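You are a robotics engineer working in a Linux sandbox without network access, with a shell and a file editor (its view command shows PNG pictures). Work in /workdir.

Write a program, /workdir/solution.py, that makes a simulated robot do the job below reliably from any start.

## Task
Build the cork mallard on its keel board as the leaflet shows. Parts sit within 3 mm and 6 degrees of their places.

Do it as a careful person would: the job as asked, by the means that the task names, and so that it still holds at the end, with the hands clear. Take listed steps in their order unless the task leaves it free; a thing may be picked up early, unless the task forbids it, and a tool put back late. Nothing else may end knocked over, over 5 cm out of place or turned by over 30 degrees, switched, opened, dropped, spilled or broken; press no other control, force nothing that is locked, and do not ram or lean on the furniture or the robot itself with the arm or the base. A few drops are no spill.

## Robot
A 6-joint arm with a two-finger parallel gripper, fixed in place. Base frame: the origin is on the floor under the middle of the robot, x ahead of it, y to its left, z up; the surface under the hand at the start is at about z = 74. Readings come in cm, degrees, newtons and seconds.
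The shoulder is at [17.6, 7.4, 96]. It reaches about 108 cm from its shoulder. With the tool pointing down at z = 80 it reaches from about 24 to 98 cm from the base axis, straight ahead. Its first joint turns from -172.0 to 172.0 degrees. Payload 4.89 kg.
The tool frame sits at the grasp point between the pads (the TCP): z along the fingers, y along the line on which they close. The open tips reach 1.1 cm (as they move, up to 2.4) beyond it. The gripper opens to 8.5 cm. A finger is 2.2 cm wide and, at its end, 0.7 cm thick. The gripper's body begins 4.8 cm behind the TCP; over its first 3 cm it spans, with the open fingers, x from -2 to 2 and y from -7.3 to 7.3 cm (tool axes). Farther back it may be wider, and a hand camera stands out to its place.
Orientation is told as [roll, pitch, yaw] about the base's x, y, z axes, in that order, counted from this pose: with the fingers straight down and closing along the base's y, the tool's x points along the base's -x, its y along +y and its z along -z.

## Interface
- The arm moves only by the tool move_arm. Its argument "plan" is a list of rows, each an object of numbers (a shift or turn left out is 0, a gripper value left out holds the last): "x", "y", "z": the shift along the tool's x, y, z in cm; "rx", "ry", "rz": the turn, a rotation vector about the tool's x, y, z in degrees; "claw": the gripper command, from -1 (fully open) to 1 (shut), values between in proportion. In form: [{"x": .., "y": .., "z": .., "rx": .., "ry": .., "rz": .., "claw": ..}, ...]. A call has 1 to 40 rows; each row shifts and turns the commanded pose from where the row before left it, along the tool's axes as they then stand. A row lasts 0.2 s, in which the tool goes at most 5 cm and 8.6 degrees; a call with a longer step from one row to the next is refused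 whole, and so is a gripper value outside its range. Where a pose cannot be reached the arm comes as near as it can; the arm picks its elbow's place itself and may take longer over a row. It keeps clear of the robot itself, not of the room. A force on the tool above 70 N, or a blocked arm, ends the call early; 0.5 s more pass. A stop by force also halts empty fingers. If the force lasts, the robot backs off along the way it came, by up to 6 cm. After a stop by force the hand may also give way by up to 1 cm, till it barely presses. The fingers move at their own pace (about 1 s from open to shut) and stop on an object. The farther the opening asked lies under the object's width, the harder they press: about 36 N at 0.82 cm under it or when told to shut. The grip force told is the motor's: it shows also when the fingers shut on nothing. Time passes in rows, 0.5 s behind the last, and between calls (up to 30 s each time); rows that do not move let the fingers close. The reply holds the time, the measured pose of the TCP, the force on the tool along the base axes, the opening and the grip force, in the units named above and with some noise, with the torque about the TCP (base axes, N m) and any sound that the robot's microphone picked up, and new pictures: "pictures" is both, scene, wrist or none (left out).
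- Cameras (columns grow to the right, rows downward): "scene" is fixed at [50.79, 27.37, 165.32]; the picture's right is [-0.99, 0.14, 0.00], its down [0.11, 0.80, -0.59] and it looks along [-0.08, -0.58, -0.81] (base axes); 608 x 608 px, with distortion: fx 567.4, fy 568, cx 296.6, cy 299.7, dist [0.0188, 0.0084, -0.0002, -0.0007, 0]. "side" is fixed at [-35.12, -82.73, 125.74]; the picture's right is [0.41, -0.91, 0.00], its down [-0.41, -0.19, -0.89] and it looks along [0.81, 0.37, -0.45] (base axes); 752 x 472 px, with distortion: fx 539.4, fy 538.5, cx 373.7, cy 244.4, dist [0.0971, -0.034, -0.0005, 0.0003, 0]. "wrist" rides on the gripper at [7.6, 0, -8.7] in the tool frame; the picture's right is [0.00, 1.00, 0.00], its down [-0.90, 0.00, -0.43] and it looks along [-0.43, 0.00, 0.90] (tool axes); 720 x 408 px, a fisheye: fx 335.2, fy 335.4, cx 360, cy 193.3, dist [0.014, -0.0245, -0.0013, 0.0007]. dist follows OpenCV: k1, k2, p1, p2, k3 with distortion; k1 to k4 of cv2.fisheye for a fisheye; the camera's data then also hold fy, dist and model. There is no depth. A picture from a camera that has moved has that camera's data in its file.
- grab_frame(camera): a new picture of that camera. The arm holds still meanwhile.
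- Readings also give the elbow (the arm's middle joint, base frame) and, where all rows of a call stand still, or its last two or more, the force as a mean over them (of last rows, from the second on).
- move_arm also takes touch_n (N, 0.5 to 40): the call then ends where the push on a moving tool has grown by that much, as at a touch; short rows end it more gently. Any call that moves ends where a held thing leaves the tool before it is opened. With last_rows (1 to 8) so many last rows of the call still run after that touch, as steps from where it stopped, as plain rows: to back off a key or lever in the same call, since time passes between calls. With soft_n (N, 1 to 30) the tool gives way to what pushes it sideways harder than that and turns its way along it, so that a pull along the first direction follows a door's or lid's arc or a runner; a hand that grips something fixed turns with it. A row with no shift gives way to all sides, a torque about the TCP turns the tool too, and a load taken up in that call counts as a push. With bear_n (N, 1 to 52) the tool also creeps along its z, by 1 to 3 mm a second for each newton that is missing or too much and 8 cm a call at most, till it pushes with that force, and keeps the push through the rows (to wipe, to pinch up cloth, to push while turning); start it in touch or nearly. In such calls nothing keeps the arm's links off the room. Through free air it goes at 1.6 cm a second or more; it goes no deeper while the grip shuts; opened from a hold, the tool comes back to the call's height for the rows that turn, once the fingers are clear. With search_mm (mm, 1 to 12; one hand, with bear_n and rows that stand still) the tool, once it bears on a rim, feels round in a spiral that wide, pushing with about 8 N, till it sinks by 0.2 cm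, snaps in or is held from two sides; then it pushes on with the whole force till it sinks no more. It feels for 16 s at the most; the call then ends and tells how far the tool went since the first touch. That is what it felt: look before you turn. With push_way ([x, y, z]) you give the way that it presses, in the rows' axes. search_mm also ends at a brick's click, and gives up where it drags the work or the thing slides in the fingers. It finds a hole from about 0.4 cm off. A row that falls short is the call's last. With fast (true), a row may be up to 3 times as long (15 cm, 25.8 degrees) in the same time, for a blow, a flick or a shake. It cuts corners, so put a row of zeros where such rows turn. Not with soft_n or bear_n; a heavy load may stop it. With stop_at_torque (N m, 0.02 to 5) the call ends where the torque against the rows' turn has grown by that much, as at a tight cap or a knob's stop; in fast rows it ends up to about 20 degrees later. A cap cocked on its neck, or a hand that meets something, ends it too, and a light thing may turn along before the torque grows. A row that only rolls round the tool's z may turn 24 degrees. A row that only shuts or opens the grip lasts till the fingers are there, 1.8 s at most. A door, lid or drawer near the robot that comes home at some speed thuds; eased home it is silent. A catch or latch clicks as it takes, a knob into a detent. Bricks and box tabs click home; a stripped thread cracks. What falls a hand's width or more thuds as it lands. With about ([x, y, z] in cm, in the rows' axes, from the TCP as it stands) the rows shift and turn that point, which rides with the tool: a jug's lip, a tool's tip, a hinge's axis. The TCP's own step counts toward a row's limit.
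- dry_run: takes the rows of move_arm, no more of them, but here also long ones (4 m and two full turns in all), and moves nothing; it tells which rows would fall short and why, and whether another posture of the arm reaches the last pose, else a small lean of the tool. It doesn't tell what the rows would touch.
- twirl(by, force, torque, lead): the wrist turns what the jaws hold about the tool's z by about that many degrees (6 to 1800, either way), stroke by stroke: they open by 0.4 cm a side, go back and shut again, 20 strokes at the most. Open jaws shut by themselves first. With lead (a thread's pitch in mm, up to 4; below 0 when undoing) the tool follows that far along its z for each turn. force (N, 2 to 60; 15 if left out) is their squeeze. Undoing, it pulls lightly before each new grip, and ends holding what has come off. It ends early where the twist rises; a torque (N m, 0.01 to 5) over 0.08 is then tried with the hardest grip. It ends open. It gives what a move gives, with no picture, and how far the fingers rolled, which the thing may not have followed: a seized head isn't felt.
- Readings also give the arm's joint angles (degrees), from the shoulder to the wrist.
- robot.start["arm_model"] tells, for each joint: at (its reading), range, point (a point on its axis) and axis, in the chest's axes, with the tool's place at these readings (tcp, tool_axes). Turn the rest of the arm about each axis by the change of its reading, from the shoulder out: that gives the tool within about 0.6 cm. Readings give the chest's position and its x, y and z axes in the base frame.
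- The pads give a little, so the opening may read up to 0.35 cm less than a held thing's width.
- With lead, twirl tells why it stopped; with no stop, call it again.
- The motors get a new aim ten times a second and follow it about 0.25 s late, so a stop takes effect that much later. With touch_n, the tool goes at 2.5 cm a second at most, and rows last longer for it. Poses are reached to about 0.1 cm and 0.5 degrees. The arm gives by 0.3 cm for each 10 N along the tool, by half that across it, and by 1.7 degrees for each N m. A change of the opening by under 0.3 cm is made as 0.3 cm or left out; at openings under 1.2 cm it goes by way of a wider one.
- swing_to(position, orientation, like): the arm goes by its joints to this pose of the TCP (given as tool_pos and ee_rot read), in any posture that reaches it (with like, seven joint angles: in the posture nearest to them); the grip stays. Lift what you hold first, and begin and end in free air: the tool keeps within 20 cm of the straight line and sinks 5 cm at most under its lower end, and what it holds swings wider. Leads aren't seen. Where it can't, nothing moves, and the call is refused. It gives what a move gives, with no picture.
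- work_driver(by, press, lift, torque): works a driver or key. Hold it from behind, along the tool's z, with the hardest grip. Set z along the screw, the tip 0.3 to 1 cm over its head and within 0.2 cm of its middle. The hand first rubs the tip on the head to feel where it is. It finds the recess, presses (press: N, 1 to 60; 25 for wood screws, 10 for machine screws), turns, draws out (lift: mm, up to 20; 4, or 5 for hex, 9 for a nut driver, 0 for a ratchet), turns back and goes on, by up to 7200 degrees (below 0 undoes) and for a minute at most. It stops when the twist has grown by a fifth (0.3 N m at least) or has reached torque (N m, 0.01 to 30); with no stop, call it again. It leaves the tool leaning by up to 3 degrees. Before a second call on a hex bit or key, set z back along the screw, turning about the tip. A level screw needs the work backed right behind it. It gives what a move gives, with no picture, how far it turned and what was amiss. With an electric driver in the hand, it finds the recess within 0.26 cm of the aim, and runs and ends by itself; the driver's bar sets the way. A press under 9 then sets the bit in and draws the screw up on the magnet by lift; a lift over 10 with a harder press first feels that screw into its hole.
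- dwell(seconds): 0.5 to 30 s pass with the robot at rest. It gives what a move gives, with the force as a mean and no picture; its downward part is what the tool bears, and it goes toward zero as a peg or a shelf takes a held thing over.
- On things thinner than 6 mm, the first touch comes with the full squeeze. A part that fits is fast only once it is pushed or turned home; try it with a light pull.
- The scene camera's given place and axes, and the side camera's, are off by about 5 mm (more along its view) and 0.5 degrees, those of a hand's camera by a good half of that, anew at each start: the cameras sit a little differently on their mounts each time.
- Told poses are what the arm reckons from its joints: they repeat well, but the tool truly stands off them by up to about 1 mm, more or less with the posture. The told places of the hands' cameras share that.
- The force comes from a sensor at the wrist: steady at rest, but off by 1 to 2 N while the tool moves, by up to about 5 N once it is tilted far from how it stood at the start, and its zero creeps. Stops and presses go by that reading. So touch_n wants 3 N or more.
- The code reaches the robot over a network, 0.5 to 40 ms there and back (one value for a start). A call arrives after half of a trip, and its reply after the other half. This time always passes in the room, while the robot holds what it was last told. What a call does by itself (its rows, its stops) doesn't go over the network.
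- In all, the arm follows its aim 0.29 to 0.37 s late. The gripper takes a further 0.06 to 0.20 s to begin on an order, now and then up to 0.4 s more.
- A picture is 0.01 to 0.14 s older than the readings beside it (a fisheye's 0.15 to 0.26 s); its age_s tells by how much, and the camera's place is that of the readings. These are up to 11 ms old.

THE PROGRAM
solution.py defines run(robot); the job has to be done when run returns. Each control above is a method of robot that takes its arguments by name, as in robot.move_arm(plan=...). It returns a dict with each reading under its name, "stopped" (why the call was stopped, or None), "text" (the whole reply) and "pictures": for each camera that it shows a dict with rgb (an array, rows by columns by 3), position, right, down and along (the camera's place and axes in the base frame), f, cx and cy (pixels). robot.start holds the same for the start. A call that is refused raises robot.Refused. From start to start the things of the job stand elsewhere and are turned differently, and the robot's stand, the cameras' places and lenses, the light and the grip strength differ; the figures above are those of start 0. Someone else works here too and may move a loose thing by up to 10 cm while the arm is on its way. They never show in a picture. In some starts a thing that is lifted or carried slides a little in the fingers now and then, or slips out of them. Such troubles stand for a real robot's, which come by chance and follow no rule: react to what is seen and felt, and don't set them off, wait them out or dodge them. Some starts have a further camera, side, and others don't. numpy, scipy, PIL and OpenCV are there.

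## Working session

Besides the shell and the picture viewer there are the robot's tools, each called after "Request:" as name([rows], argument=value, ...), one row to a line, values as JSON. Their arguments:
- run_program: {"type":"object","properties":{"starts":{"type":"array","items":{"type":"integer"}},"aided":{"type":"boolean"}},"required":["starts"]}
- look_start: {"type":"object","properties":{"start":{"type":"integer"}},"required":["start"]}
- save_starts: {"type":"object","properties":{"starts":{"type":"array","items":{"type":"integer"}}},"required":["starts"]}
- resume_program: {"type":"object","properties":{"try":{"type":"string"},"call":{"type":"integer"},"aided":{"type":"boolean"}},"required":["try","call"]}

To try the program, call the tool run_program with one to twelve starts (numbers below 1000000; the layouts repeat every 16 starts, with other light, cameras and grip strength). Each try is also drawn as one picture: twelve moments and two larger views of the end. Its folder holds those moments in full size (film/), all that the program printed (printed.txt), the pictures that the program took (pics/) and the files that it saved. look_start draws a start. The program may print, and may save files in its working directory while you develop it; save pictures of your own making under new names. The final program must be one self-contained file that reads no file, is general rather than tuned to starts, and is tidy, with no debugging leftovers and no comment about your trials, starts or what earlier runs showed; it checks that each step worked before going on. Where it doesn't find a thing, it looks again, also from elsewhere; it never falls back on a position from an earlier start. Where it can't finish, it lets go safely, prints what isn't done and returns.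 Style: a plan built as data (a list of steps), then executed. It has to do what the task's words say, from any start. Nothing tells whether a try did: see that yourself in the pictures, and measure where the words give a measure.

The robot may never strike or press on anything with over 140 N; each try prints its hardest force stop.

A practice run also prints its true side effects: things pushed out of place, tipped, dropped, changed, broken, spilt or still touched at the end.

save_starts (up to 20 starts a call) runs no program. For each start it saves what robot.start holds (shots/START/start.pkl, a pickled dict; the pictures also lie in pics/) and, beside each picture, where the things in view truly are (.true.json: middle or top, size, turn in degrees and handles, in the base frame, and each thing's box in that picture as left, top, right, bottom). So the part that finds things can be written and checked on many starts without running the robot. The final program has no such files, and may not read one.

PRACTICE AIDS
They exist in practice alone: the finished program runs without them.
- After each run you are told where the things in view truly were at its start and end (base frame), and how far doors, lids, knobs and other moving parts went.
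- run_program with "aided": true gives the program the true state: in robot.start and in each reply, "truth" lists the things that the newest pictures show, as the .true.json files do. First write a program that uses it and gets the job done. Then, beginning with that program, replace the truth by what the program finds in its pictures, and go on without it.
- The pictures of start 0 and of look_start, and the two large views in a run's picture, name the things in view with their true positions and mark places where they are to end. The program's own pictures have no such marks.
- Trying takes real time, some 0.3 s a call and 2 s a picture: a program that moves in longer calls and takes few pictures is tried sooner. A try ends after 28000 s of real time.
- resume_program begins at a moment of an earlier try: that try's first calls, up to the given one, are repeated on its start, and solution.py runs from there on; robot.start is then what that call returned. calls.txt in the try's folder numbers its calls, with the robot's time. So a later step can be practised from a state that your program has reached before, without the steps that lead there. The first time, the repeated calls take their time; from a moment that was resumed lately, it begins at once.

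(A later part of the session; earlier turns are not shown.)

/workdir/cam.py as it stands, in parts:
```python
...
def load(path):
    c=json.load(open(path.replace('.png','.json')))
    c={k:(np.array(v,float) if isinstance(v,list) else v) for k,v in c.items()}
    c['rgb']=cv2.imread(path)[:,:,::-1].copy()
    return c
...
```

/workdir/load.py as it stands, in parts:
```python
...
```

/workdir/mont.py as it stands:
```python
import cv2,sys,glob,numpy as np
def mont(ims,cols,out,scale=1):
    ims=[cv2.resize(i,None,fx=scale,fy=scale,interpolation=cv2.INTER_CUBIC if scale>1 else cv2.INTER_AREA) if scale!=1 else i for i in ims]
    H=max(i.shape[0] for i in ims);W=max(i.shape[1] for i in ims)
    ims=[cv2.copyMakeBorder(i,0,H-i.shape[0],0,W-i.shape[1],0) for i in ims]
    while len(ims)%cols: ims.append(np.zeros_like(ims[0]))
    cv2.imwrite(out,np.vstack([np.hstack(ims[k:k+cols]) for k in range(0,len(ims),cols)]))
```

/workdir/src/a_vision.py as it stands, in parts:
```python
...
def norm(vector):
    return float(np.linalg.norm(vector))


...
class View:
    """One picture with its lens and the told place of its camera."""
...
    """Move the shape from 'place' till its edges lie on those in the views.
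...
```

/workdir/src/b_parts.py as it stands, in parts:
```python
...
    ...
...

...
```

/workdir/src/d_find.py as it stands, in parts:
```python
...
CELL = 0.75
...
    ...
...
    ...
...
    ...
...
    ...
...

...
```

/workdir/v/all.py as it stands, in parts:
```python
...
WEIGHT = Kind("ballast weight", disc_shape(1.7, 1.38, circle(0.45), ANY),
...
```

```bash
           "wood": [(-0.4, 1.45, 0.2), (-1.1, 1.9, 0.38), (-0.85, 1.55, 0)], "black": [(-1.6, 0.3, 0)],
           "green": [(-0.72, -0.2, 0.7), (-1.4, -0.4, 1.0)], "yellow": [(0.12, 1.9, 0.55), (-0.2, 2.4, 0.8)]}
# How far a colour, in other light, passes for another.
PASSES_FOR = {"tan": {"pale": 0.6, "wood": 0.5, "brown": 0.2}, "pale": {"white": 0.7, "tan": 0.5},
              "brown": {"wood": 0.6, "black": 0.4}, "white": {"pale": 0.4, "grey": 0.3}, "yellow": {"wood": 0.2}}
UNSEEN = len(PALETTE)


def likeness(colour):
    """For each label of a picture, how well it goes with the colour."""
    return np.array([1.0 if label == colour else PASSES_FOR.get(colour, {}).get(label, 0.0)
                     for label in [*PALETTE, None]])


class View:
    """One picture with its lens and the told place of its camera."""

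    def __init__(self, picture, tool=None, opening=None):
        self.rgb = cv2.GaussianBlur(np.asarray(picture["rgb"], np.float32), (0, 0), 0.6)
        self.focal = np.array([picture["f"], picture.get("fy", picture["f"])], float)
        self.centre = np.array([picture["cx"], picture["cy"]], float)
        self.dist = np.append(np.asarray(picture.get("dist", ()), float), np.zeros(5))[:5]
        self.fisheye = picture.get("model") == "fisheye"
        self.told = pose(picture["position"])
        axes = np.column_stack([picture["right"], picture["down"], picture["along"]])
        self.told[:3, :3] = Rotation.from_matrix(axes).as_matrix()
        self.tool = tool
        self.hand = [] if tool is None else [Solid(block(low - 0.12, high + 0.12)) for low, high in hand_blocks(opening)]

    def camera(self, mount):
        """The camera's pose; 'mount' corrects how the hand camera sits on the gripper."""
        return self.told if self.tool is None else self.told @ pose(mount[:3], mount[3:])

    def pixels(self, points):
        """Where points, given in the camera's frame, show."""
        k = self.dist
        if self.fisheye:
            radius = np.maximum(np.hypot(points[..., :1], points[..., 1:2]), 1e-9)
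            angle = np.minimum(np.arctan2(radius, points[..., 2:]), 1.4)
            bent = angle * np.polyval([k[3], k[2], k[1], k[0], 1], angle ** 2)
            return points[..., :2] * (bent / radius) * self.focal + self.centre
        depth = np.maximum(points[..., 2], 1e-3)
        x, y = (np.clip(points[..., axis] / depth, -1.2, 1.2) for axis in (0, 1))
        square = x * x + y * y
        gain = np.polyval([k[4], k[1], k[0], 1], square)
        return np.stack([x * gain + 2 * k[2] * x * y + k[3] * (square + 2 * x * x),
                         y * gain + 2 * k[3] * x * y + k[2] * (square + 2 * y * y)], -1) * self.focal + self.centre

    def inside(self, pixels):
        height, width = self.rgb.shape[:2]
        within = ((pixels > 2) & (pixels < (width - 3, height - 3))).all(-1)
        if self.fisheye:
            within &= np.linalg.norm(pixels - self.centre, axis=-1) < width / 2 - 10
        return within

    @cached_property
    def labels(self):
        """For each pixel the nearest colour of the palette."""
        logs = np.log(self.rgb + 8) @ np.array([(1 / 3, 1, -0.5), (1 / 3, 0, 1), (1 / 3, -1, -0.5)], np.float32)
        samples, table = logs[::4, ::4].reshape(-1, 3), np.array(TABLE_COLOUR)
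        for share in (1.0, 0.6, 0.4):
            near = (np.abs(samples - table) < share * np.array([0.9, 0.3, 0.15])).all(1)
            if near.mean() > 0.01:
                table = np.median(samples[near], 0)
        scale = np.array([0.35, 0.12, 0.1])
        numbers = np.array([number for number, shades in enumerate(PALETTE.values()) for _ in shades])
        shades = np.concatenate(list(PALETTE.values())) / scale
        labels = numbers[((logs - table) / scale @ shades.T - np.sum(shades ** 2, 1) / 2).argmax(-1)]
        rows, columns = np.indices(labels.shape)
        return np.where(self.inside(np.stack([columns, rows], -1)), labels, UNSEEN).astype(np.uint8)

    def colours(self, pixels):
        grid = pixels.astype(np.float32)
        return cv2.remap(self.rgb, grid[..., 0], grid[..., 1], cv2.INTER_LINEAR, borderMode=cv2.BORDER_REPLICATE)

    def find_edges(self, pixels, outward, tones, reach):
        """Along each outward direction, the distance (pixels) to the likeliest edge, and its contrast."""
        steps = np.arange(-np.ceil(2 * reach) - 3, np.ceil(2 * reach) + 4) / 2
        sideways = outward[:, ::-1] * (1, -1)
        line = pixels[:, None] + steps[None, :, None] * outward[:, None]
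        profile = sum(self.colours(line + shift * sideways[:, None]) for shift in (-1.0, 0.0, 1.0)) / 3
        fall = profile[:, :-4] + profile[:, 1:-3] - profile[:, 3:-1] - profile[:, 4:]
        contrast = np.where(tones.any(1)[:, None], np.sum(fall * tones[:, None], 2),
                            0.6 * np.linalg.norm(fall, axis=2)) / 2
        before, middle, after = contrast[:, :-2], contrast[:, 1:-1], contrast[:, 2:]
        steps = steps[3:-3]
        merit = np.sqrt(np.maximum(middle, 0)) * np.exp(-0.7 * (steps / reach) ** 2)
        merit *= (middle >= before) & (middle > after)
        rows, best = np.arange(len(pixels)), merit.argmax(1)
        before, middle, after = before[rows, best], middle[rows, best], after[rows, best]
        fine = 0.25 * (before - after) / np.minimum(before - 2 * middle + after, -1e-6)
        return steps[best] + np.clip(fine, -0.25, 0.25), np.where(merit[rows, best] > 0, middle, 0)


class Match(NamedTuple):
    """Points of a shape's edges, the pixels where the picture has these edges, and how plain they are there."""
    view: View
    points: np.ndarray
    pixels: np.ndarray
    outward: np.ndarray
    offset: np.ndarray
    weight: np.ndarray


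def match_edges(view, mount, shape, place, reach, screens):
    """Pair the edges of the shape at 'place' with those in the picture; None if too little shows."""
    camera = view.camera(mount)
    to_camera = inverse(camera) @ place
    eye = inverse(to_camera)[:3, 3]
    edges = shape.edges(eye, 3 * norm(eye - shape.middle) / view.focal[0])
    pixels = view.pixels(apply(to_camera, edges[:, :3]))
    seen = view.inside(pixels)
    for solids, where in [(view.hand, view.tool)] + [(thing.kind.shape.solids, thing.place) for thing in screens]:
        for solid in solids:
            back = inverse(where) @ place
            seen[seen] = ~solid.covers(apply(back, eye), apply(back, edges[seen, :3]))
    if seen.sum() < 8:
        return None
    edges, pixels = edges[seen], pixels[seen]
    along, across = (view.pixels(apply(to_camera, edges[:, :3] + 0.01 * edges[:, k:k + 3])) - pixels for k in (3, 6))
    outward = unit(along[:, ::-1] * (1, -1))
    outward *= np.sign(np.sum(outward * across, 1))[:, None]
    offset, contrast = view.find_edges(pixels, outward, edges[:, 9:], reach)
    return Match(view, edges[:, :3], pixels + offset[:, None] * outward, outward, offset,
                 np.clip((contrast - 2) / 10, 0, 1))


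def settle(misses, weight, values, spread, scale):
    """Robust Gauss-Newton steps; 'spread' is how far each value is expected to lie from zero."""
    free = np.nonzero(spread > 0)[0]
    values = np.array(values, float)
    miss = misses(values)
    slopes = np.column_stack([(misses(values + 0.01 * np.eye(len(values))[k]) - miss) / 0.01 for k in free])
    prior = 1 / spread[free] ** 2
    for _ in range(3):
        trust = weight / (1 + (miss / scale) ** 2) ** 2 / max(1.0, scale) ** 2
        stiffness = slopes.T @ (trust[:, None] * slopes) + np.diag(prior)
        step = -np.linalg.solve(stiffness, slopes.T @ (trust * miss) + prior * values[free])
        values[free] += step
        miss = miss + slopes @ step
    return values


class Fit(NamedTuple):
    place: np.ndarray
    score: float
    mount: np.ndarray


def fit_shape(shape, place, views, mount, spread, pivot=None, screens=(), reaches=(8, 5, 3, 2, 2), mount_spread=0.0):
    """Move the shape from 'place' till its edges lie on those in the views.

    'spread' tells how freely it shifts and turns in the axes of 'pivot' (its own, if left out), and 'reaches'
    how many pixels away edges are sought in each round. The score is the share of its edges that were found.
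    """
    pivot = place if pivot is None else pivot
    own = inverse(pivot) @ place
    spread = np.concatenate([spread, np.full(6, mount_spread)])
    values = np.zeros(12)

    def state(trial):
        return pivot @ pose(trial[:3], trial[3:6]) @ own, mount + trial[6:]

    def match_all(reach):
        now, mounted = state(values)
        return [match for view in views if (match := match_edges(view, mounted, shape, now, reach, screens))]

    def misses(trial):
        now, mounted = state(trial)
        return np.concatenate([
            np.sum((match.view.pixels(apply(inverse(match.view.camera(mounted)) @ now, match.points)) - match.pixels)
                   * match.outward, 1) for match in matches])

    for reach in reaches:
        matches = match_all(reach)
        if matches:
            weight = np.concatenate([match.weight for match in matches])
            values = settle(misses, weight, values, spread, max(0.7, reach / 2.5))
    found = [np.minimum(2 * match.weight, 1) * np.exp(-0.5 * match.offset ** 2) for match in match_all(3)]
    now, mounted = state(values)
    return Fit(now, float(np.concatenate(found + [np.zeros(4)]).mean()), mounted)
E
cat > src/b_parts.py <<'E'


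# ---------------------------------------------------------------- the kit

# Each part has x toward the duck's breast, z up and its underside at z = 0; the keel board has its top there.
POST_X, DOWEL_X, PEG_XS = 8.0, -8.0, (2.4, -2.6)
POST_TOP, DOWEL_TOP, PEG_TOP = 8.55, 6.06, 1.75
KEEL_HEIGHT = 4.2


def pin(outline, x, height):
    slim = outline * (1 - 0.13 / np.abs(outline).max())
    return stack((outline + (x, 0), 0), (outline + (x, 0), height - 0.17), (slim + (x, 0), height))


def keel_shape():
    board = stack((egg(0.2, 12.27, 5.3), 0), (egg(0.2, 11.87, 5.0), -0.6))
    return Shape(Solid(board, LIGHT, LIGHT, keep=lambda at: at[:, 2] > -0.01),
                 Solid(pin(oblong(0.69, 0.69), POST_X, POST_TOP), ANY),
                 Solid(pin(circle(0.5), DOWEL_X, DOWEL_TOP), ANY),
                 *[Solid(pin(circle(0.4), x, PEG_TOP), SHADE) for x in PEG_XS])


def cradle_shape():
    return Shape(Solid(block((-11.5, -5.5, -KEEL_HEIGHT), (11.5, 5.5, 0.7 - KEEL_HEIGHT))),
                 Solid(block((-10.5, -4, -KEEL_HEIGHT), (10.5, 4, -0.6))))


def leaflet_shape():
    card = np.array([(x, y, z) for x in (-21, 21) for y, z in ((0, 0.55), (14.95, 26.64))])
    stand = np.array([(x, y, z) for x in (-21, 21) for y, z in ((0.6, 0), (15, 25.5), (19.5, 0))])
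    return Shape(Solid(np.concatenate([card, card + (0, 0.1, -0.06)]), (0.6, 0, 0)), Solid(stand))


def ring_shape(top, bottom, height, tone, notched=False):
    cavity = oblong(5.7, 2.8, 0.1, 1.4)
    pieces = [Solid(stack((top, height), (bottom, 0)), ANY, tone,
                    keep=lambda at: (at[:, 2] < 0.01) | (at[:, 0] > -9.5) | (not notched)),
              Rim(at_height(oblong(0.757, 0.757, POST_X), height)),
              Rim(at_height(circle(0.55, DOWEL_X), 0.76 if notched else height)),
              Rim(at_height(cavity, height), WARM)]
    if notched:
        pieces.append(Rim(at_height([(-10, -1.87), (-6.2, -1.87), (-6.2, 1.87), (-10, 1.87)], height), closed=False))
    return Shape(*pieces, hollow=Solid(stack((cavity, -1), (cavity, 3))))


def back_shape():
    shelf = egg(-0.28, 10.21, 4.18)
    ridge = [(x, side * half, z) for side in (-1, 1) for x, half, z in
             ((2.4, 1.1, 2.0), (1.5, 1.1, 3.5), (-4.5, 1.1, 3.5), (-4.5, 1.1, 2.0), (-8.8, 0.3, 3.3), (-8.0, 0.45, 2.0))]
    return Shape(Solid(stack((egg(0.2, 11.41, 4.91), 0), (shelf, 0.94)), ANY, keep=lambda at: at[:, 2] < 0.01),
                 Rim(at_height(oblong(0.75, 0.75, POST_X), 0.94)),
                 Rim(at_height(shelf[np.r_[10:-12:-1]], 0.94), closed=False),
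                 Solid(ridge))


def tail_shape():
    half = np.array([(1.61, 1.8), (-5.18, 1.8), (-6.48, 1.55), (-7.4, 1.0), (-7.79, 0.4)])
    outline = np.concatenate([half, half[::-1] * (1, -1)])
    return Shape(Solid(stack((outline, 0), (outline, 1.0)), LIGHT, LIGHT), Rim(at_height(circle(0.545), 1.0)),
                 Solid(block((-5.7, -0.36, 1.0), (-3.8, 0.36, 3.0))))


def disc_shape(radius, height, hole, tone):
    return Shape(Solid(stack((circle(radius), 0), (circle(radius), height)), tone, LIGHT), Rim(at_height(hole, height)))


def head_shape():
    along = np.concatenate([np.sin(np.linspace(-1.5, 0, 10)), np.linspace(0.13, 0.89, 7)])
    skull = stack(*[(circle((1 - abs(x) ** 2.2) ** (1 / 2.2), count=28), x) for x in along])
    socket = np.column_stack([np.full(4, 3.42), oblong(0.64, 0.42) + (0, 3.445)])
    return Shape(Solid(skull[:, [2, 0, 1]] * (2.9, 2.03, 2.15) + (0.84, 0, 3.81), ANY),
                 Solid(stack((circle(1.85), 0), (circle(1.7), 3.0)), ANY, keep=lambda at: at[:, 2] < 2.5),
                 Rim(socket, (0, 1.5, 0), (0, 1.5, 0), EX),
                 *[Solid(ball((1.925, side * 1.72, 4.49), 0.27), (0.3, -1.2, 0)) for side in (-1, 1)])


def bill_shape():
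    sections = ((0, 1.0, 1.82), (2.0, 1.06, 1.09), (3.37, 0.99, 0.65), (3.93, 0.51, 0.47))
    body = [(x, side * (half - cut), z) for x, half, top in sections for side in (-1, 1)
            for z, cut in ((0.12, 0.08), (0.2, 0), (top - 0.08, 0), (top, 0.08))]
    tenon = [(x, side * (0.6 - cut), 0.876 + level * (0.38 - cut)) for x, cut in ((0, 0), (-1.38, 0), (-1.5, 0.12))
             for side in (-1, 1) for level in (-1, 1)]
    return Shape(Solid(body, (1, 0, -0.4)), Solid(tenon, (1, 0, -0.4), LIGHT, keep=lambda at: at[:, 0] < -0.01))


class Grip(NamedTuple):
    """A line on which the fingers can close: the tool's axes at its middle, the part's width along it, and how
    far the fingertips go past it."""
    frame: np.ndarray
    width: float
    depth: float


def grips(spots, width, depth, headings=(180, 0)):
    return [Grip(hand_at(*spot, heading), width, depth) for spot in spots for heading in headings]


@dataclass(eq=False)
class Kind:
    name: str
    shape: Shape
    colours: dict = None  # points of the part by the colour that shows there, its main colour first
    grips: list = ()  # those by which it is fitted
    spare_grips: list = ()  # those by which it is only moved or set upright
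    turns: tuple = (0,)  # turns about z that leave it the same
    doubts: tuple = (0, 180)  # turns about z that only its edges tell apart
    topples: tuple = ()  # its directions that can point down after a fall
    rights_from: float = 0.0  # let go at this tilt, it still falls flat

    @cached_property
    def marks(self):
        return np.concatenate(list(self.colours.values()))

    @cached_property
    def credits(self):
        return np.array([likeness(colour) for colour, points in self.colours.items() for _ in points])

    def lying_on(self, down):
        """The pose with that direction of the part down, its lowest point at z = 0 and its middle over the origin."""
        turned = pose(turn=turn_between(down, -EZ))
        middle = apply(turned, self.shape.middle)
        return shifted(turned, (-middle[0], -middle[1], -apply(turned, self.shape.skin)[:, 2].min()))


def ring(name, colour, shape, wall, width, grip_x):
    top = np.concatenate([egg(0.1, shape.high[0] - 2.3, wall + 0.1, 24), oblong(6.5, 1.8)])
    return Kind(name, shape, {colour: at_height(top, 1.75), "table": lattice((-3, 0, 3), (-0.8, 0.8), [0.9])},
                [grip for x, heading in ((grip_x, 180), (-grip_x, 0))
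                 for grip in grips([(x, wall, 1.0), (x, -wall, 1.0)], width, 0.7, [heading])],
                grips([(x, side * (wall + 0.025 * x - 0.1), 1.0) for x in (-3, 3) for side in (-1, 1)], width, 0.7))


KEEL = Kind("keel board", keel_shape(), {"pale": stack((egg(0.2, 11.3, 4.6, 24), 0), (egg(0.2, 5.5, 2, 8), 0))})
CRADLE = Kind("cradle", cradle_shape())
LEAFLET = Kind("leaflet", leaflet_shape(), doubts=(0,), colours={
    "white": np.array([(x, 0.573 * z, 0.55 + z) for x in np.linspace(-20, 20, 9) for z in np.linspace(1, 25, 6)])})
WEIGHT = Kind("ballast weight", disc_shape(1.7, 1.38, circle(0.45), ANY),
              {"grey": stack((circle(1.3, count=10), 1.2), (circle(1.2, count=6), 0.4))},
              grips([(0, 0, 0.75)], 3.4, 0.5, [0]), turns=tuple(range(0, 360, 15)), doubts=(0,),
              topples=[EY], rights_from=45)
TAN_RING = ring("tan cork ring", "tan", ring_shape(egg(0.2, 12.99, 5.6), egg(0, 12.2, 5.25), 1.8, WARM), 4.2, 2.8, 0)
DARK_RING = ring("dark cork ring", "brown", ring_shape(egg(0.18, 12.77, 5.51), egg(0.2, 12.95, 5.6), 1.75, ANY),
                 4.2, 2.8, 0.5)
NOTCHED_RING = ring("notched cork ring", "tan",
                    ring_shape(egg(0.05, 11.51, 4.9), egg(0.17, 12.92, 5.48), 1.75, WARM, True), 4.05, 2.6, 0.5)
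TAIL = Kind("tail board", tail_shape(),
            {"white": np.concatenate([lattice((1.2, -1, -3, -5.5), (-1.35, 1.35), (0.3, 0.8)),
                                      lattice((-1.6, -7.1), (-0.4, 0.4), [0.6])])},
            grips([(-4.9, 0, 0.6)], 3.6, 0.4),
            grips([(x, 0, 0.6) for x in (0.3, -2.5)], 3.6, 0.4)
            + [Grip(pose((-1.8, y, 0.5), (side * 90, 0, 0)), 1.0, 0.6) for y in (-0.8, 0.8) for side in (-1, 1)],
            topples=[EY, -EY, (0, 0.81, 0.58), (0, -0.81, 0.58), (0.35, 0, 0.94)], rights_from=45)
BACK = Kind("cork back", back_shape(),
            {"brown": stack((egg(0, 10.4, 4.1, 24)[5:-5], 0.6), (egg(-1, 5, 1.8, 8), 1.5)),
             "tan": lattice((6.3, 7.2, 8.2), (-1.6, 1.6), [0.94])},
            grips([(0.3, 0, 2.9)], 2.45, 0.6, [180]) + grips([(-0.5, 0, 2.9)], 2.45, 0.6, [0]),
            grips([(-2.5, 0, 2.9)], 2.45, 0.6))
COLLAR = Kind("neck collar", disc_shape(1.96, 0.92, oblong(0.755, 0.755), LIGHT),
              {"white": stack((circle(1.55, count=12), 0.7), (circle(1.5, count=6), 0.25))},
              grips([(0, 0, 0.55)], 3.92, 0.35, [0]), grips([(0, 0, 0.55)], 3.92, 0.35, (22, 45, 68)),
              turns=(0, 90, 180, 270), doubts=(0, 30, 60), topples=[EY, EX + EY], rights_from=45)
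HEAD = Kind("mallard head", head_shape(),
            {"green": stack((circle(1.45, count=8), 0.35), (circle(1.4, count=4), 1.6), (egg(0.7, 2.3, 1.6, 8), 3.8),
                            (circle(0.9, 0.8, 4), 5.3))},
            grips([(1.0, 0, 3.8)], 3.95, 1.2), grips([(0.68, 0, 3.8)], 5.48, 1.0, (90, 270)),
            topples=[(0, 1, -0.05), (0, -1, -0.05), (1, 0, -0.56), EX, -EX], rights_from=8)
BILL = Kind("bill", bill_shape(),
            {"yellow": np.concatenate([lattice([0.35], (-0.65, 0.65), (0.45, 1.4)), lattice([1.7], (-0.7, 0.7), (0.4, 0.9)),
                                       lattice([3.1], (-0.65, 0.65), [0.4]), [(3.6, 0, 0.3), (1, 0, 0.8), (2.4, 0, 0.5)]]),
             "pale": lattice([-1.1], (-0.25, 0.25), [0.88])},
            grips([(1.6, 0, 0.75)], 2.1, 0.45), grips([(1.2, 0, 0.55)], 5.43, 0.5, (90, 270)),
            topples=[EY, -EY, (0.33, 0, 0.94)], rights_from=25)


@dataclass(eq=False)
class Thing:
    """Something of that kind at a place; 'quality' tells how well the pictures bear it out."""
    kind: Kind
    place: np.ndarray
    quality: float = 0.0

    @property
    def middle(self):
        return apply(self.place, self.kind.shape.middle)

    @property
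    def tilt(self):
        return angle_between(self.place[:3, 2], EZ)
E
cat > src/d_find.py <<'E'


# ---------------------------------------------------------------- finding things

CELL = 0.75
MAP = np.stack(np.meshgrid(*[np.arange(-125, 125, CELL)] * 2, indexing="ij"), -1)


class Sight:
    """The colours of a view, less what the hand and the screening things hide."""

    def __init__(self, view, mount, screens):
        self.view = view
        self.eye = view.camera(mount)[:3, 3]
        self.to_camera = inverse(view.camera(mount))
        self.ceiling = np.zeros(view.labels.shape, np.float32)
        bodies = [apply(thing.place, solid.skin) for thing in screens for solid in thing.kind.shape.solids]
        bodies += [apply(view.tool, solid.skin) for solid in view.hand]
        for body in sorted(bodies, key=lambda points: points[:, 2].max()):
            outline = cv2.convexHull(view.pixels(apply(self.to_camera, body)).round().astype(np.int32))
            cv2.fillConvexPoly(self.ceiling, outline, body[:, 2].max())

    def labels_at(self, points):
        pixels = self.view.pixels(apply(self.to_camera, points)) + 0.5
        columns, rows = (np.clip(pixels[..., axis].astype(int), 0, self.ceiling.shape[1 - axis] - 1) for axis in (0, 1))
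        return np.where(points[..., 2] > self.ceiling[rows, columns], self.view.labels[rows, columns], UNSEEN)


class Finder:
    """Seeks things in a set of views: by their colours first, then by their edges."""

    def __init__(self, views, mount, screens=()):
        self.views, self.mount, self.screens = views, mount, screens
        self.sights = [Sight(view, mount, screens) for view in views]
        self.chance = np.random.default_rng(0)

    def colour_map(self, colour, cells, z):
        """For the given cells of the map, in what share of the views that colour shows there at height z."""
        labels = np.array([sight.labels_at(at_height(MAP[cells], z)) for sight in self.sights])
        shares = np.zeros(cells.shape, np.float32)
        shares[cells] = likeness(colour)[labels].sum(0) / np.maximum((labels != UNSEEN).sum(0), 1)
        return shares

    def table_cells(self, z):
        """The cells of the map that lie on the table top."""
        blue = (self.colour_map("table", np.ones(MAP.shape[:2], bool), z) > 0.6).astype(np.uint8)
        count, patches, sizes, _ = cv2.connectedComponentsWithStats(cv2.morphologyEx(blue, cv2.MORPH_OPEN, np.ones((3, 3))))
        cells = np.zeros_like(blue)
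        if count > 1:
            largest = patches == 1 + sizes[1:, cv2.CC_STAT_AREA].argmax()
            cv2.fillConvexPoly(cells, cv2.convexHull(cv2.findNonZero(largest.astype(np.uint8))), 1)
        return cells > 0

    def colour_fit(self, kind, places):
        """For each place, how well the part shows in its colours there with other colours round it."""
        shape, count = kind.shape, len(kind.marks)
        marks, corners = apply_each(places, kind.marks), apply_each(places, shape.corners)
        right, seen, spilt, beside = np.zeros((4, len(places)))
        for sight in self.sights:
            labels = sight.labels_at(marks)
            right += kind.credits[np.arange(count), labels].sum(1)
            seen += (labels != UNSEEN).sum(1)
            line = unit(marks.mean(1) - sight.eye)
            sideways = unit(np.cross(line, EX))
            ways = circle(1, count=14) @ np.stack([sideways, np.cross(line, sideways)], 1)
            outmost = np.take_along_axis(corners, (ways @ np.swapaxes(corners, 1, 2)).argmax(2)[..., None], 1)
            labels = sight.labels_at(outmost + (0.35 + 0.04 * shape.radius) * ways)
            spilt += kind.credits[0, labels].sum(1)
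            beside += (labels != UNSEEN).sum(1)
        return right / np.maximum(seen + 2, 0.75 * count) * (1 - 0.7 * (spilt + 0.5) / (beside + 1))

    def seeds(self, kind, cells, level):
        """Spots at that level where the part's main colour gathers."""
        size = int(min((kind.shape.high - kind.shape.low)[:2]) / CELL) | 1
        shares = cv2.blur(self.colour_map(next(iter(kind.colours)), cells, level + kind.marks[:, 2].mean()
                                          - kind.shape.low[2]), (size, size))
        stride = 1 + size // 9
        shares, spots = (shares * cells)[::stride, ::stride].ravel(), MAP[::stride, ::stride].reshape(-1, 2)
        best = np.argsort(-shares)[:900]
        return at_height(spots[best[shares[best] > 0.25]], level)

    def climb(self, kind, place, free):
        """Nudge a place till the colours fit best."""
        size = kind.shape.radius
        scale = np.array([1, 1, free, 0, 0, 0]) * (0.4 + 0.04 * size) + np.array([0, 0, 0, free, free, 1]) * 8
        for share in (1.0, 1.0, 0.7, 0.5, 0.35, 0.25):
            nudges = self.chance.normal(size=(80 if free else 40, 6)) * scale * share
            nudges[0] = 0
            middle = apply(place, kind.shape.middle)
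            places = pose(middle + nudges[:, :3], nudges[:, 3:]) @ shifted(place, -middle)
            place = places[self.colour_fit(kind, places).argmax()]
        return place

    def refine(self, kind, place, spread):
        """The thing as its edges put it, moving from 'place' about its middle."""
        fit = fit_shape(kind.shape, place, self.views, self.mount, spread, pose(apply(place, kind.shape.middle)), self.screens)
        return Thing(kind, fit.place, fit.score * float(self.colour_fit(kind, fit.place[None])[0]) ** 0.5)

    def search(self, kind, levels, free=False, most=3):
        """The likeliest finds of a kind, best first. 'levels' pairs heights with the cells where a thing may lie
        at that height; unless 'free' is set, it stands upright."""
        seeds = np.concatenate([self.seeds(kind, cells, level) for level, cells in levels])
        rests = [kind.lying_on(down) for down in [-EZ, *(kind.topples if free else ())]]
        if not len(seeds):
            return []
        if len(seeds) > 250:
            rough = np.max([self.colour_fit(kind, pose(seeds) @ spin @ rests[0]) for spin in spins(range(0, 360, 45))], 0)
            seeds = seeds[np.argsort(-rough)[:250]]
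        places = np.array([[pose(seeds) @ spin @ rest for spin in spins(range(0, 360, 15))] for rest in rests])
        scores = np.array([[self.colour_fit(kind, row) for row in rows] for rows in places])
        floor = max(0.2, 0.55 * scores.max())
        finds = []
        while len(finds) < most and scores.max() > floor:
            near = np.linalg.norm(seeds - seeds[scores.max((0, 1)).argmax()], axis=1) < 1.5 + 0.4 * kind.shape.radius
            local = scores[:, :, near].reshape(len(rests), -1)
            trials = []
            for rest in np.argsort(-local.max(1))[:4]:
                place = places[rest][:, near].reshape(-1, 4, 4)[local[rest].argmax()]
                for loose in {False, free}:
                    start = self.climb(kind, place, loose)
                    middle = apply(start, kind.shape.middle)
                    spread = (1, 1, 0.5, 8, 8, 8) if loose else (1, 1, 0, 0, 0, 8)
                    trials += [self.refine(kind, shifted(spin, middle) @ shifted(start, -middle), spread)
                               for spin in spins(kind.doubts)]
            finds.append(max(trials, key=lambda thing: thing.quality))
            scores[:, :, near] = 0
        return sorted(finds, key=lambda thing: -thing.quality)
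E
cat > load.py <<'E'
import glob,pickle,time,os,sys
os.environ.setdefault('OMP_NUM_THREADS','1');os.environ.setdefault('OPENBLAS_NUM_THREADS','1')
exec(compile(''.join(open(f).read() for f in sorted(glob.glob('/workdir/src/[a-z]_*.py'))),'/workdir/v/all.py','exec'))
open('/workdir/v/all.py','w').write(''.join(open(f).read() for f in sorted(glob.glob('/workdir/src/[a-z]_*.py'))))
from mont import mont
np.set_printoptions(suppress=True,linewidth=220,precision=2)
KINDS={k.name:k for k in (KEEL,WEIGHT,TAN_RING,DARK_RING,NOTCHED_RING,TAIL,BACK,COLLAR,HEAD,BILL,LEAFLET)}
OFF={'tail board':(3.15,0),'mallard head':(-.7,0),'bill':(-1.3,0),'keel board':(-.15,0),'leaflet':(0,-9.6),'tan cork ring':(-.1,0),'dark cork ring':(-.1,0),'notched cork ring':(-.1,0),'cork back':(-.1,0)}
def true_things(lists):
    T={}
    for l in lists:
        for t in l: T[(t['name'],round(t['centre'][0]/2),round(t['centre'][1]/2))]=t
    out=[]
    for t in T.values():
        th=Thing(KINDS[t['name']],flat(*t['centre'][:2],78.2 if t['name']=='keel board' else 74,t['yaw'])@flat(*OFF.get(t['name'],(0,0)),0))
        if not any(o.kind is th.kind and norm(o.middle-th.middle)<1 for o in out): out.append(th)
    return out
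def err(th,T):
    c=[t for t in T if t.kind is th.kind]
    if not c: return (99,0)
    t=min(c,key=lambda t:norm(t.middle-th.middle))
    per=360/len(th.kind.turns) if th.kind is not WEIGHT else 1e-3
    return round(norm(t.middle-th.middle),2),round((yaw_of(th.place)-yaw_of(t.place)+per/2)%per-per/2,1)
def wview(r): return View(r['pictures']['wrist'],tool_pose(r),r['gripper_width'])
def overlay(view,mount,things,S=2,screens=()):
    im=cv2.resize(np.clip(view.rgb,0,255).astype(np.uint8)[:,:,::-1],None,fx=S,fy=S,interpolation=cv2.INTER_CUBIC)
    for t in things:
        m=match_edges(view,mount,t.kind.shape,t.place,3,screens)
        if m is None: continue
        for q,o,w in zip(m.pixels-m.offset[:,None]*m.outward,m.offset,m.weight):
            col=(0,0,255) if w<.1 else (0,255,0) if abs(o)<.7 else (255,0,255)
            cv2.circle(im,tuple(np.round(((q+.5)*S-.5)*16).astype(int)),int(9*S),col,-1,cv2.LINE_AA,4)
    return im
E
cat > t1.py <<'E'
from load import *
for s in map(int,sys.argv[1:]):
    st,out=pickle.load(open(glob.glob(f'runs/00[89]_start{s}/views.pkl')[0],'rb'))
    T=true_things([st['truth']]+[o['truth'] for o in out])
    t0=time.time();z=np.zeros(6)
    F=Finder([View(st['pictures']['scene'])],z)
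    cells=F.table_cells(74)
    k=F.search(KEEL,[(77.6,cells)]);l=F.search(LEAFLET,[(74,cells)],most=2)
    print(s,'scene: cells',cells.sum(),'keel',[(round(a.quality,2),err(a,T)) for a in k],'leaf',[(round(a.quality,2),err(a,T)) for a in l],round(time.time()-t0,1))
    V=[wview(o) for o in out]
    F=Finder(V[:3],z);cells=F.table_cells(74)
    k=F.search(KEEL,[(77.6,cells)]);l=F.search(LEAFLET,[(74,cells)],most=2)
    print(s,'wrist: cells',cells.sum(),'keel',[(round(a.quality,2),err(a,T)) for a in k],'leaf',[(round(a.quality,2),err(a,T)) for a in l],round(time.time()-t0,1))
    f=fit_shape(KEEL.shape,k[0].place,V,z,(1,1,.1,0,0,3),reaches=(16,10,6,4,3,2,2),mount_spread=.5)
    F=Finder(V[:3],f.mount,[Thing(KEEL,f.place),Thing(CRADLE,f.place),l[0]])
    for kind in list(KINDS.values())[1:-1]:
        t0=time.time();r=F.search(kind,[(74,cells)])
        print(f'    {kind.name:18}',[(round(a.quality,2),*map(float,err(a,T))) for a in r],round(time.time()-t0,1))
E
python t1.py 16 21 2>&1 | sed 's/np.float64//g'
```

```text
16 scene: cells 13297 keel [(0.74, (1.89, (-0.3))), (0.21, (42.65, (-86.3))), (0.13, (67.84, (-118.6)))] leaf [(0.21, (6.71, (172.2))), (0.14, (9.87, (90.8)))] 0.5
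16 wrist: cells 11106 keel [(0.86, (0.18, (0.1))), (0.08, (63.56, (-124.2))), (0.07, (61.33, (116.2)))] leaf [(0.06, (70.96, (-50.9))), (0.01, (73.01, (-34.5)))] 1.3
    ballast weight     [(0.85, 0.08, 0.0), (0.84, 0.01, 0.0), (0.19, 54.75, -0.0)] 0.2
    tan cork ring      [(0.89, 0.15, 0.2), (0.45, 21.28, -72.9), (0.16, 10.88, 99.5)] 0.5
    dark cork ring     [(0.89, 0.09, -0.0), (0.2, 25.31, -139.7), (0.16, 9.17, -78.3)] 0.5
    notched cork ring  [(0.85, 0.08, -0.6), (0.33, 21.28, 70.8), (0.19, 29.44, -4.2)] 0.6
    tail board         [(0.78, 0.08, 0.1), (0.29, 42.66, -117.4), (0.24, 42.85, 135.6)] 0.3
    cork back          [(0.92, 0.12, -0.4), (0.21, 29.82, 78.6), (0.18, 8.24, -122.3)] 0.4
    neck collar        [(0.69, 0.06, 4.9), (0.29, 23.95, 27.5), (0.21, 23.28, -14.4)] 0.4
    mallard head       [(0.77, 0.11, 4.5), (0.49, 1.0, -86.4)] 0.2
    bill               [(0.74, 0.15, 1.0)] 0.1
21 scene: cells 13610 keel [(0.86, (0.91, (0.5))), (0.28, (53.4, (176.5))), (0.22, (67.73, (121.1)))] leaf [(0.17, (13.13, (75.8))), (0.17, (6.0, (-169.8)))] 0.4
21 wrist: cells 11434 keel [(0.74, (0.44, (-0.0))), (0.07, (58.41, (100.1))), (0.06, (63.23, (-126.1)))] leaf [(0.04, (70.88, (-71.6))), (0.04, (68.57, (-63.5)))] 1.1
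    ballast weight     [(0.86, 0.07, -0.0), (0.8, 0.05, -0.0), (0.19, 63.09, 0.0)] 0.2
    tan cork ring      [(0.9, 0.13, 0.5), (0.41, 19.39, -10.3), (0.12, 11.13, 98.9)] 0.5
    dark cork ring     [(0.9, 0.09, -0.1), (0.18, 19.83, -162.6), (0.16, 10.36, -64.5)] 0.6
    notched cork ring  [(0.89, 0.12, -0.3), (0.26, 18.97, -166.0), (0.13, 27.79, 89.7)] 0.6
    tail board         [(0.79, 0.07, 0.2), (0.49, 1.64, 179.8), (0.32, 2.1, -0.3)] 0.3
    cork back          [(0.92, 0.09, 0.0), (0.31, 5.53, -152.7), (0.14, 22.81, 118.1)] 0.4
    neck collar        [(0.83, 0.04, -3.9), (0.32, 9.92, -5.4), (0.29, 6.73, -31.3)] 0.4
    mallard head       [(0.31, 1.2, 135.1)] 0.1
    bill               [(0.6, 0.13, -0.1)] 0.1
```

```bash
cd /workdir; cat >> src/d_find.py <<'E'


def widened(cells, by):
    return cv2.distanceTransform((~cells).astype(np.uint8), cv2.DIST_L2, 3) * CELL <= by
E
cat > t1.py <<'E'
from load import *
for s in map(int,sys.argv[1:]):
    st,out=pickle.load(open(glob.glob(f'runs/00[89]_start{s}/views.pkl')[0],'rb'))
    T=true_things([st['truth']]+[o['truth'] for o in out])
    t0=time.time();z=np.zeros(6)
    fixed=[View(p) for n,p in st['pictures'].items() if n!='wrist']
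    F=Finder(fixed[:1],z)
    cells=F.table_cells(74)
    k=F.search(KEEL,[(77.6,cells)]);l=F.search(LEAFLET,[(74,widened(cells,20))],most=2)
    print(s,'scene: keel',[(round(a.quality,2),err(a,T)) for a in k][:2],'leaf',[(round(a.quality,2),err(a,T)) for a in l],round(time.time()-t0,1))
    V=[wview(o) for o in out]
    F=Finder(V[:3]+fixed[:1],z);cells=F.table_cells(74)
    k=Finder(V[:3],z).search(KEEL,[(77.6,cells)]);l=F.search(LEAFLET,[(74,widened(cells,20))],most=2)
    print(s,'wrist: keel',[(round(a.quality,2),err(a,T)) for a in k][:2],'leaf',[(round(a.quality,2),err(a,T)) for a in l],round(time.time()-t0,1))
    f=fit_shape(KEEL.shape,k[0].place,V,z,(1,1,.1,0,0,3),reaches=(16,10,6,4,3,2,2),mount_spread=.5)
    F=Finder(V[:3],f.mount,[Thing(KEEL,f.place),Thing(CRADLE,f.place),l[0]])
    for kind in list(KINDS.values())[1:-1]:
        t0=time.time();r=F.search(kind,[(74,widened(cells,3))])
        n=2 if kind is WEIGHT else 1
        bad=len(r)<n or any(err(a,T)[0]>.4 or abs(err(a,T)[1])>12 or a.quality<.6 for a in r[:n]) or any(a.quality>.45 and err(a,T)[0]>3 for a in r[n:])
        if bad: print(f'    {kind.name:18}',[(round(a.quality,2),*map(float,err(a,T))) for a in r],round(time.time()-t0,1))
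E
(python t1.py 16 17 18 19 20 21 22 23 > v/1.txt 2>&1 & python t1.py 24 25 26 27 28 29 30 31 > v/2.txt 2>&1; wait); cat v/1.txt v/2.txt | sed 's/np.float64//g'
```

```text
16 scene: keel [(0.74, (1.89, (-0.3))), (0.21, (42.65, (-86.3)))] leaf [(0.21, (6.71, (172.2))), (0.14, (9.87, (90.8)))] 0.4
16 wrist: keel [(0.86, (0.18, (0.1))), (0.08, (63.56, (-124.2)))] leaf [(0.24, (2.7, (127.3))), (0.14, (13.16, (95.1)))] 1.5
    tan cork ring      [(0.89, 0.15, 0.2), (0.45, 21.28, -72.9), (0.1, 12.39, -90.6)] 0.6
    mallard head       [(0.51, 0.23, 31.0), (0.49, 1.0, -86.4)] 0.2
17 scene: keel [(0.85, (1.66, (0.2))), (0.27, (45.09, (42.6)))] leaf [(0.11, (8.4, (-165.3))), (0.11, (11.52, (68.6)))] 0.4
17 wrist: keel [(0.87, (0.24, (0.2))), (0.07, (60.44, (106.9)))] leaf [(0.13, (9.22, (-164.7))), (0.1, (11.46, (68.9)))] 1.4
    ballast weight     [(0.79, 0.13, 0.0), (0.59, 0.14, -0.0), (0.16, 76.21, -0.0)] 0.2
    bill               [(0.58, 0.18, 0.9)] 0.1
18 scene: keel [(0.88, (1.04, (-0.3))), (0.31, (60.53, (-10.6)))] leaf [(0.19, (5.32, (133.8))), (0.16, (20.28, (71.9)))] 0.4
18 wrist: keel [(0.72, (0.37, (-0.2))), (0.08, (60.4, (106.1)))] leaf [(0.19, (13.83, (91.3))), (0.17, (5.87, (-159.8)))] 1.7
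    bill               [] 0.0
19 scene: keel [(0.74, (1.1, (0.6))), (0.09, (68.69, (-26.7)))] leaf [(0.14, (1.99, (160.2))), (0.09, (20.37, (-89.9)))] 0.4
19 wrist: keel [(0.74, (0.22, (0.5))), (0.07, (60.02, (112.7)))] leaf [(0.14, (1.82, (158.9))), (0.07, (20.95, (-63.6)))] 1.4
20 scene: keel [(0.69, (1.05, (-0.3))), (0.2, (30.97, (-173.8)))] leaf [(0.18, (17.91, (59.5))), (0.16, (12.93, (55.0)))] 0.4
20 wrist: keel [(0.68, (0.23, (-0.4))), (0.17, (21.83, (170.3)))] leaf [(0.15, (13.2, (54.9))), (0.12, (17.55, (60.9)))] 1.5
    mallard head       [(0.57, 0.09, 12.2)] 0.2
21 scene: keel [(0.86, (0.91, (0.5))), (0.28, (53.4, (176.5)))] leaf [(0.17, (13.13, (75.8))), (0.17, (6.0, (-169.8)))] 0.5
21 wrist: keel [(0.74, (0.44, (-0.0))), (0.07, (58.41, (100.1)))] leaf [(0.23, (8.83, (-165.1))), (0.17, (14.55, (73.6)))] 1.7
    ballast weight     [(0.86, 0.07, -0.0), (0.21, 59.96, -0.0), (0.16, 63.14, -0.0)] 0.2
    mallard head       [(0.31, 1.2, 135.1)] 0.1
    bill               [(0.56, 0.41, 6.6)] 0.1
22 scene: keel [(0.85, (1.62, (0.6))), (0.24, (58.33, (-2.1)))] leaf [(0.16, (5.75, (-143.3))), (0.1, (12.78, (62.8)))] 0.4
22 wrist: keel [(0.77, (0.24, (-0.2))), (0.09, (58.37, (98.9)))] leaf [(0.15, (4.27, (-161.3))), (0.15, (12.74, (64.1)))] 1.4
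    bill               [(0.57, 0.19, -1.3)] 0.1
23 scene: keel [(0.88, (0.7, (0.5))), (0.25, (65.23, (177.8)))] leaf [(0.14, (10.62, (91.7))), (0.06, (21.53, (-137.8)))] 0.3
23 wrist: keel [(0.87, (0.32, (0.1))), (0.08, (59.73, (103.8)))] leaf [(0.22, (6.38, (154.9))), (0.15, (17.01, (90.8)))] 1.4
24 scene: keel [(0.88, (0.98, (0.3))), (0.22, (64.62, (178.2)))] leaf [(0.33, (22.2, (176.4))), (0.15, (14.4, (-173.2)))] 0.4
24 wrist: keel [(0.85, (0.46, (0.2))), (0.07, (60.01, (104.3)))] leaf [(0.29, (22.47, (176.4))), (0.15, (5.57, (-108.5)))] 1.6
    mallard head       [(0.47, 0.3, 33.1)] 0.1
25 scene: keel [(0.83, (1.34, (0.2))), (0.16, (63.1, (-103.6)))] leaf [(0.78, (1.49, (0.2))), (0.17, (11.4, (164.6)))] 0.4
25 wrist: keel [(0.76, (0.51, (-0.2))), (0.07, (63.14, (-177.1)))] leaf [(0.51, (1.46, (0.4))), (0.08, (82.58, (-37.5)))] 1.6
    mallard head       [(0.62, 0.3, -20.2), (0.16, 3.55, 85.8)] 0.2
26 scene: keel [(0.84, (0.51, (0.2))), (0.27, (46.68, (-103.2)))] leaf [(0.19, (12.93, (101.1))), (0.17, (12.08, (-166.9)))] 0.3
26 wrist: keel [(0.68, (0.28, (0.1))), (0.09, (58.8, (104.8)))] leaf [(0.18, (11.97, (-167.2))), (0.11, (11.92, (90.9)))] 1.4
27 scene: keel [(0.84, (0.93, (-0.0))), (0.21, (31.88, (-45.1)))] leaf [(0.14, (10.0, (78.1))), (0.11, (12.41, (70.2)))] 0.4
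27 wrist: keel [(0.7, (0.28, (0.6))), (0.06, (57.54, (-73.7)))] leaf [(0.13, (4.48, (-154.6))), (0.13, (14.0, (79.6)))] 1.5
28 scene: keel [(0.87, (1.53, (-0.2))), (0.24, (47.89, (103.3)))] leaf [(0.18, (6.01, (159.5))), (0.14, (10.6, (-136.4)))] 0.4
28 wrist: keel [(0.45, (0.43, (-0.0))), (0.1, (58.47, (102.8)))] leaf [(0.17, (5.74, (156.9))), (0.11, (7.34, (-139.6)))] 1.6
    mallard head       [] 0.0
    bill               [(0.54, 0.21, -0.7)] 0.1
29 scene: keel [(0.86, (0.65, (0.0))), (0.26, (36.77, (-126.1)))] leaf [(0.19, (10.44, (79.6))), (0.14, (81.49, (177.6)))] 0.4
29 wrist: keel [(0.84, (0.49, (0.3))), (0.09, (62.24, (-61.5)))] leaf [(0.16, (84.46, (-179.2))), (0.12, (10.31, (82.8)))] 1.6
    tan cork ring      [(0.93, 0.05, 0.5), (0.5, 22.97, 86.9), (0.21, 11.5, 97.3)] 0.6
    bill               [(0.41, 0.13, -0.5)] 0.1
30 scene: keel [(0.81, (1.61, (-0.0))), (0.25, (57.06, (174.8)))] leaf [(0.18, (7.39, (141.4))), (0.14, (8.55, (-83.0)))] 0.4
30 wrist: keel [(0.77, (0.22, (0.2))), (0.07, (63.92, (122.2)))] leaf [(0.2, (8.53, (140.0))), (0.15, (12.52, (-66.5)))] 1.7
    mallard head       [] 0.0
31 scene: keel [(0.76, (1.27, (0.2))), (0.22, (44.22, (54.2)))] leaf [(0.13, (3.04, (-163.0))), (0.1, (11.96, (83.6)))] 0.5
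31 wrist: keel [(0.56, (0.62, (0.1))), (0.08, (60.36, (106.0)))] leaf [(0.19, (4.36, (-163.1))), (0.12, (12.92, (84.7)))] 1.7
    tan cork ring      [(0.85, 0.17, 0.5), (0.5, 26.32, -73.7), (0.17, 12.12, 108.6)] 0.6
    neck collar        [(0.3, 34.82, 38.5), (0.28, 39.45, -21.3), (0.25, 36.35, -24.4)] 0.5
```

```bash
cd /workdir; cat > t2.py <<'E'
from load import *
ims=[]
for s in map(int,sys.argv[1:]):
    st,out=pickle.load(open(glob.glob(f'runs/00[89]_start{s}/views.pkl')[0],'rb'))
    T=true_things([st['truth']]+[o['truth'] for o in out]);z=np.zeros(6)
    V=[wview(o) for o in out];S=View(st['pictures']['scene'])
    F=Finder(V[:3]+[S],z);cells=F.table_cells(74)
    t=[t for t in T if t.kind is LEAFLET][0]
    l=F.search(LEAFLET,[(74,widened(cells,20))],most=2)
    r=F.refine(LEAFLET,t.place,(1,1,0,0,0,8))
    sd=F.seeds(LEAFLET,widened(cells,20),74)
    print(s,F.colour_fit(LEAFLET,np.array([t.place,r.place,l[0].place])),r.quality,err(r,T),len(sd),np.linalg.norm(sd[:,:2]-t.middle[:2],axis=1).min())
    ims+=[overlay(S,z,[r],1),overlay(V[1],z,[r],1),overlay(S,z,[l[0]],1)]
mont(ims,3,'v/a.png',.8)
E
python t2.py 16 17 28
```

```text
16 [0.6  0.62 0.78] 0.43862237876841237 (0.66, np.float64(-0.3)) 573 1.569387187173445
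17 [0.7  0.7  0.83] 0.4801414772542052 (0.55, np.float64(-0.2)) 619 0.6365248901010487
28 [0.56 0.51 0.78] 0.35372472330071597 (1.16, np.float64(-0.4)) 855 1.4910616565353485
```

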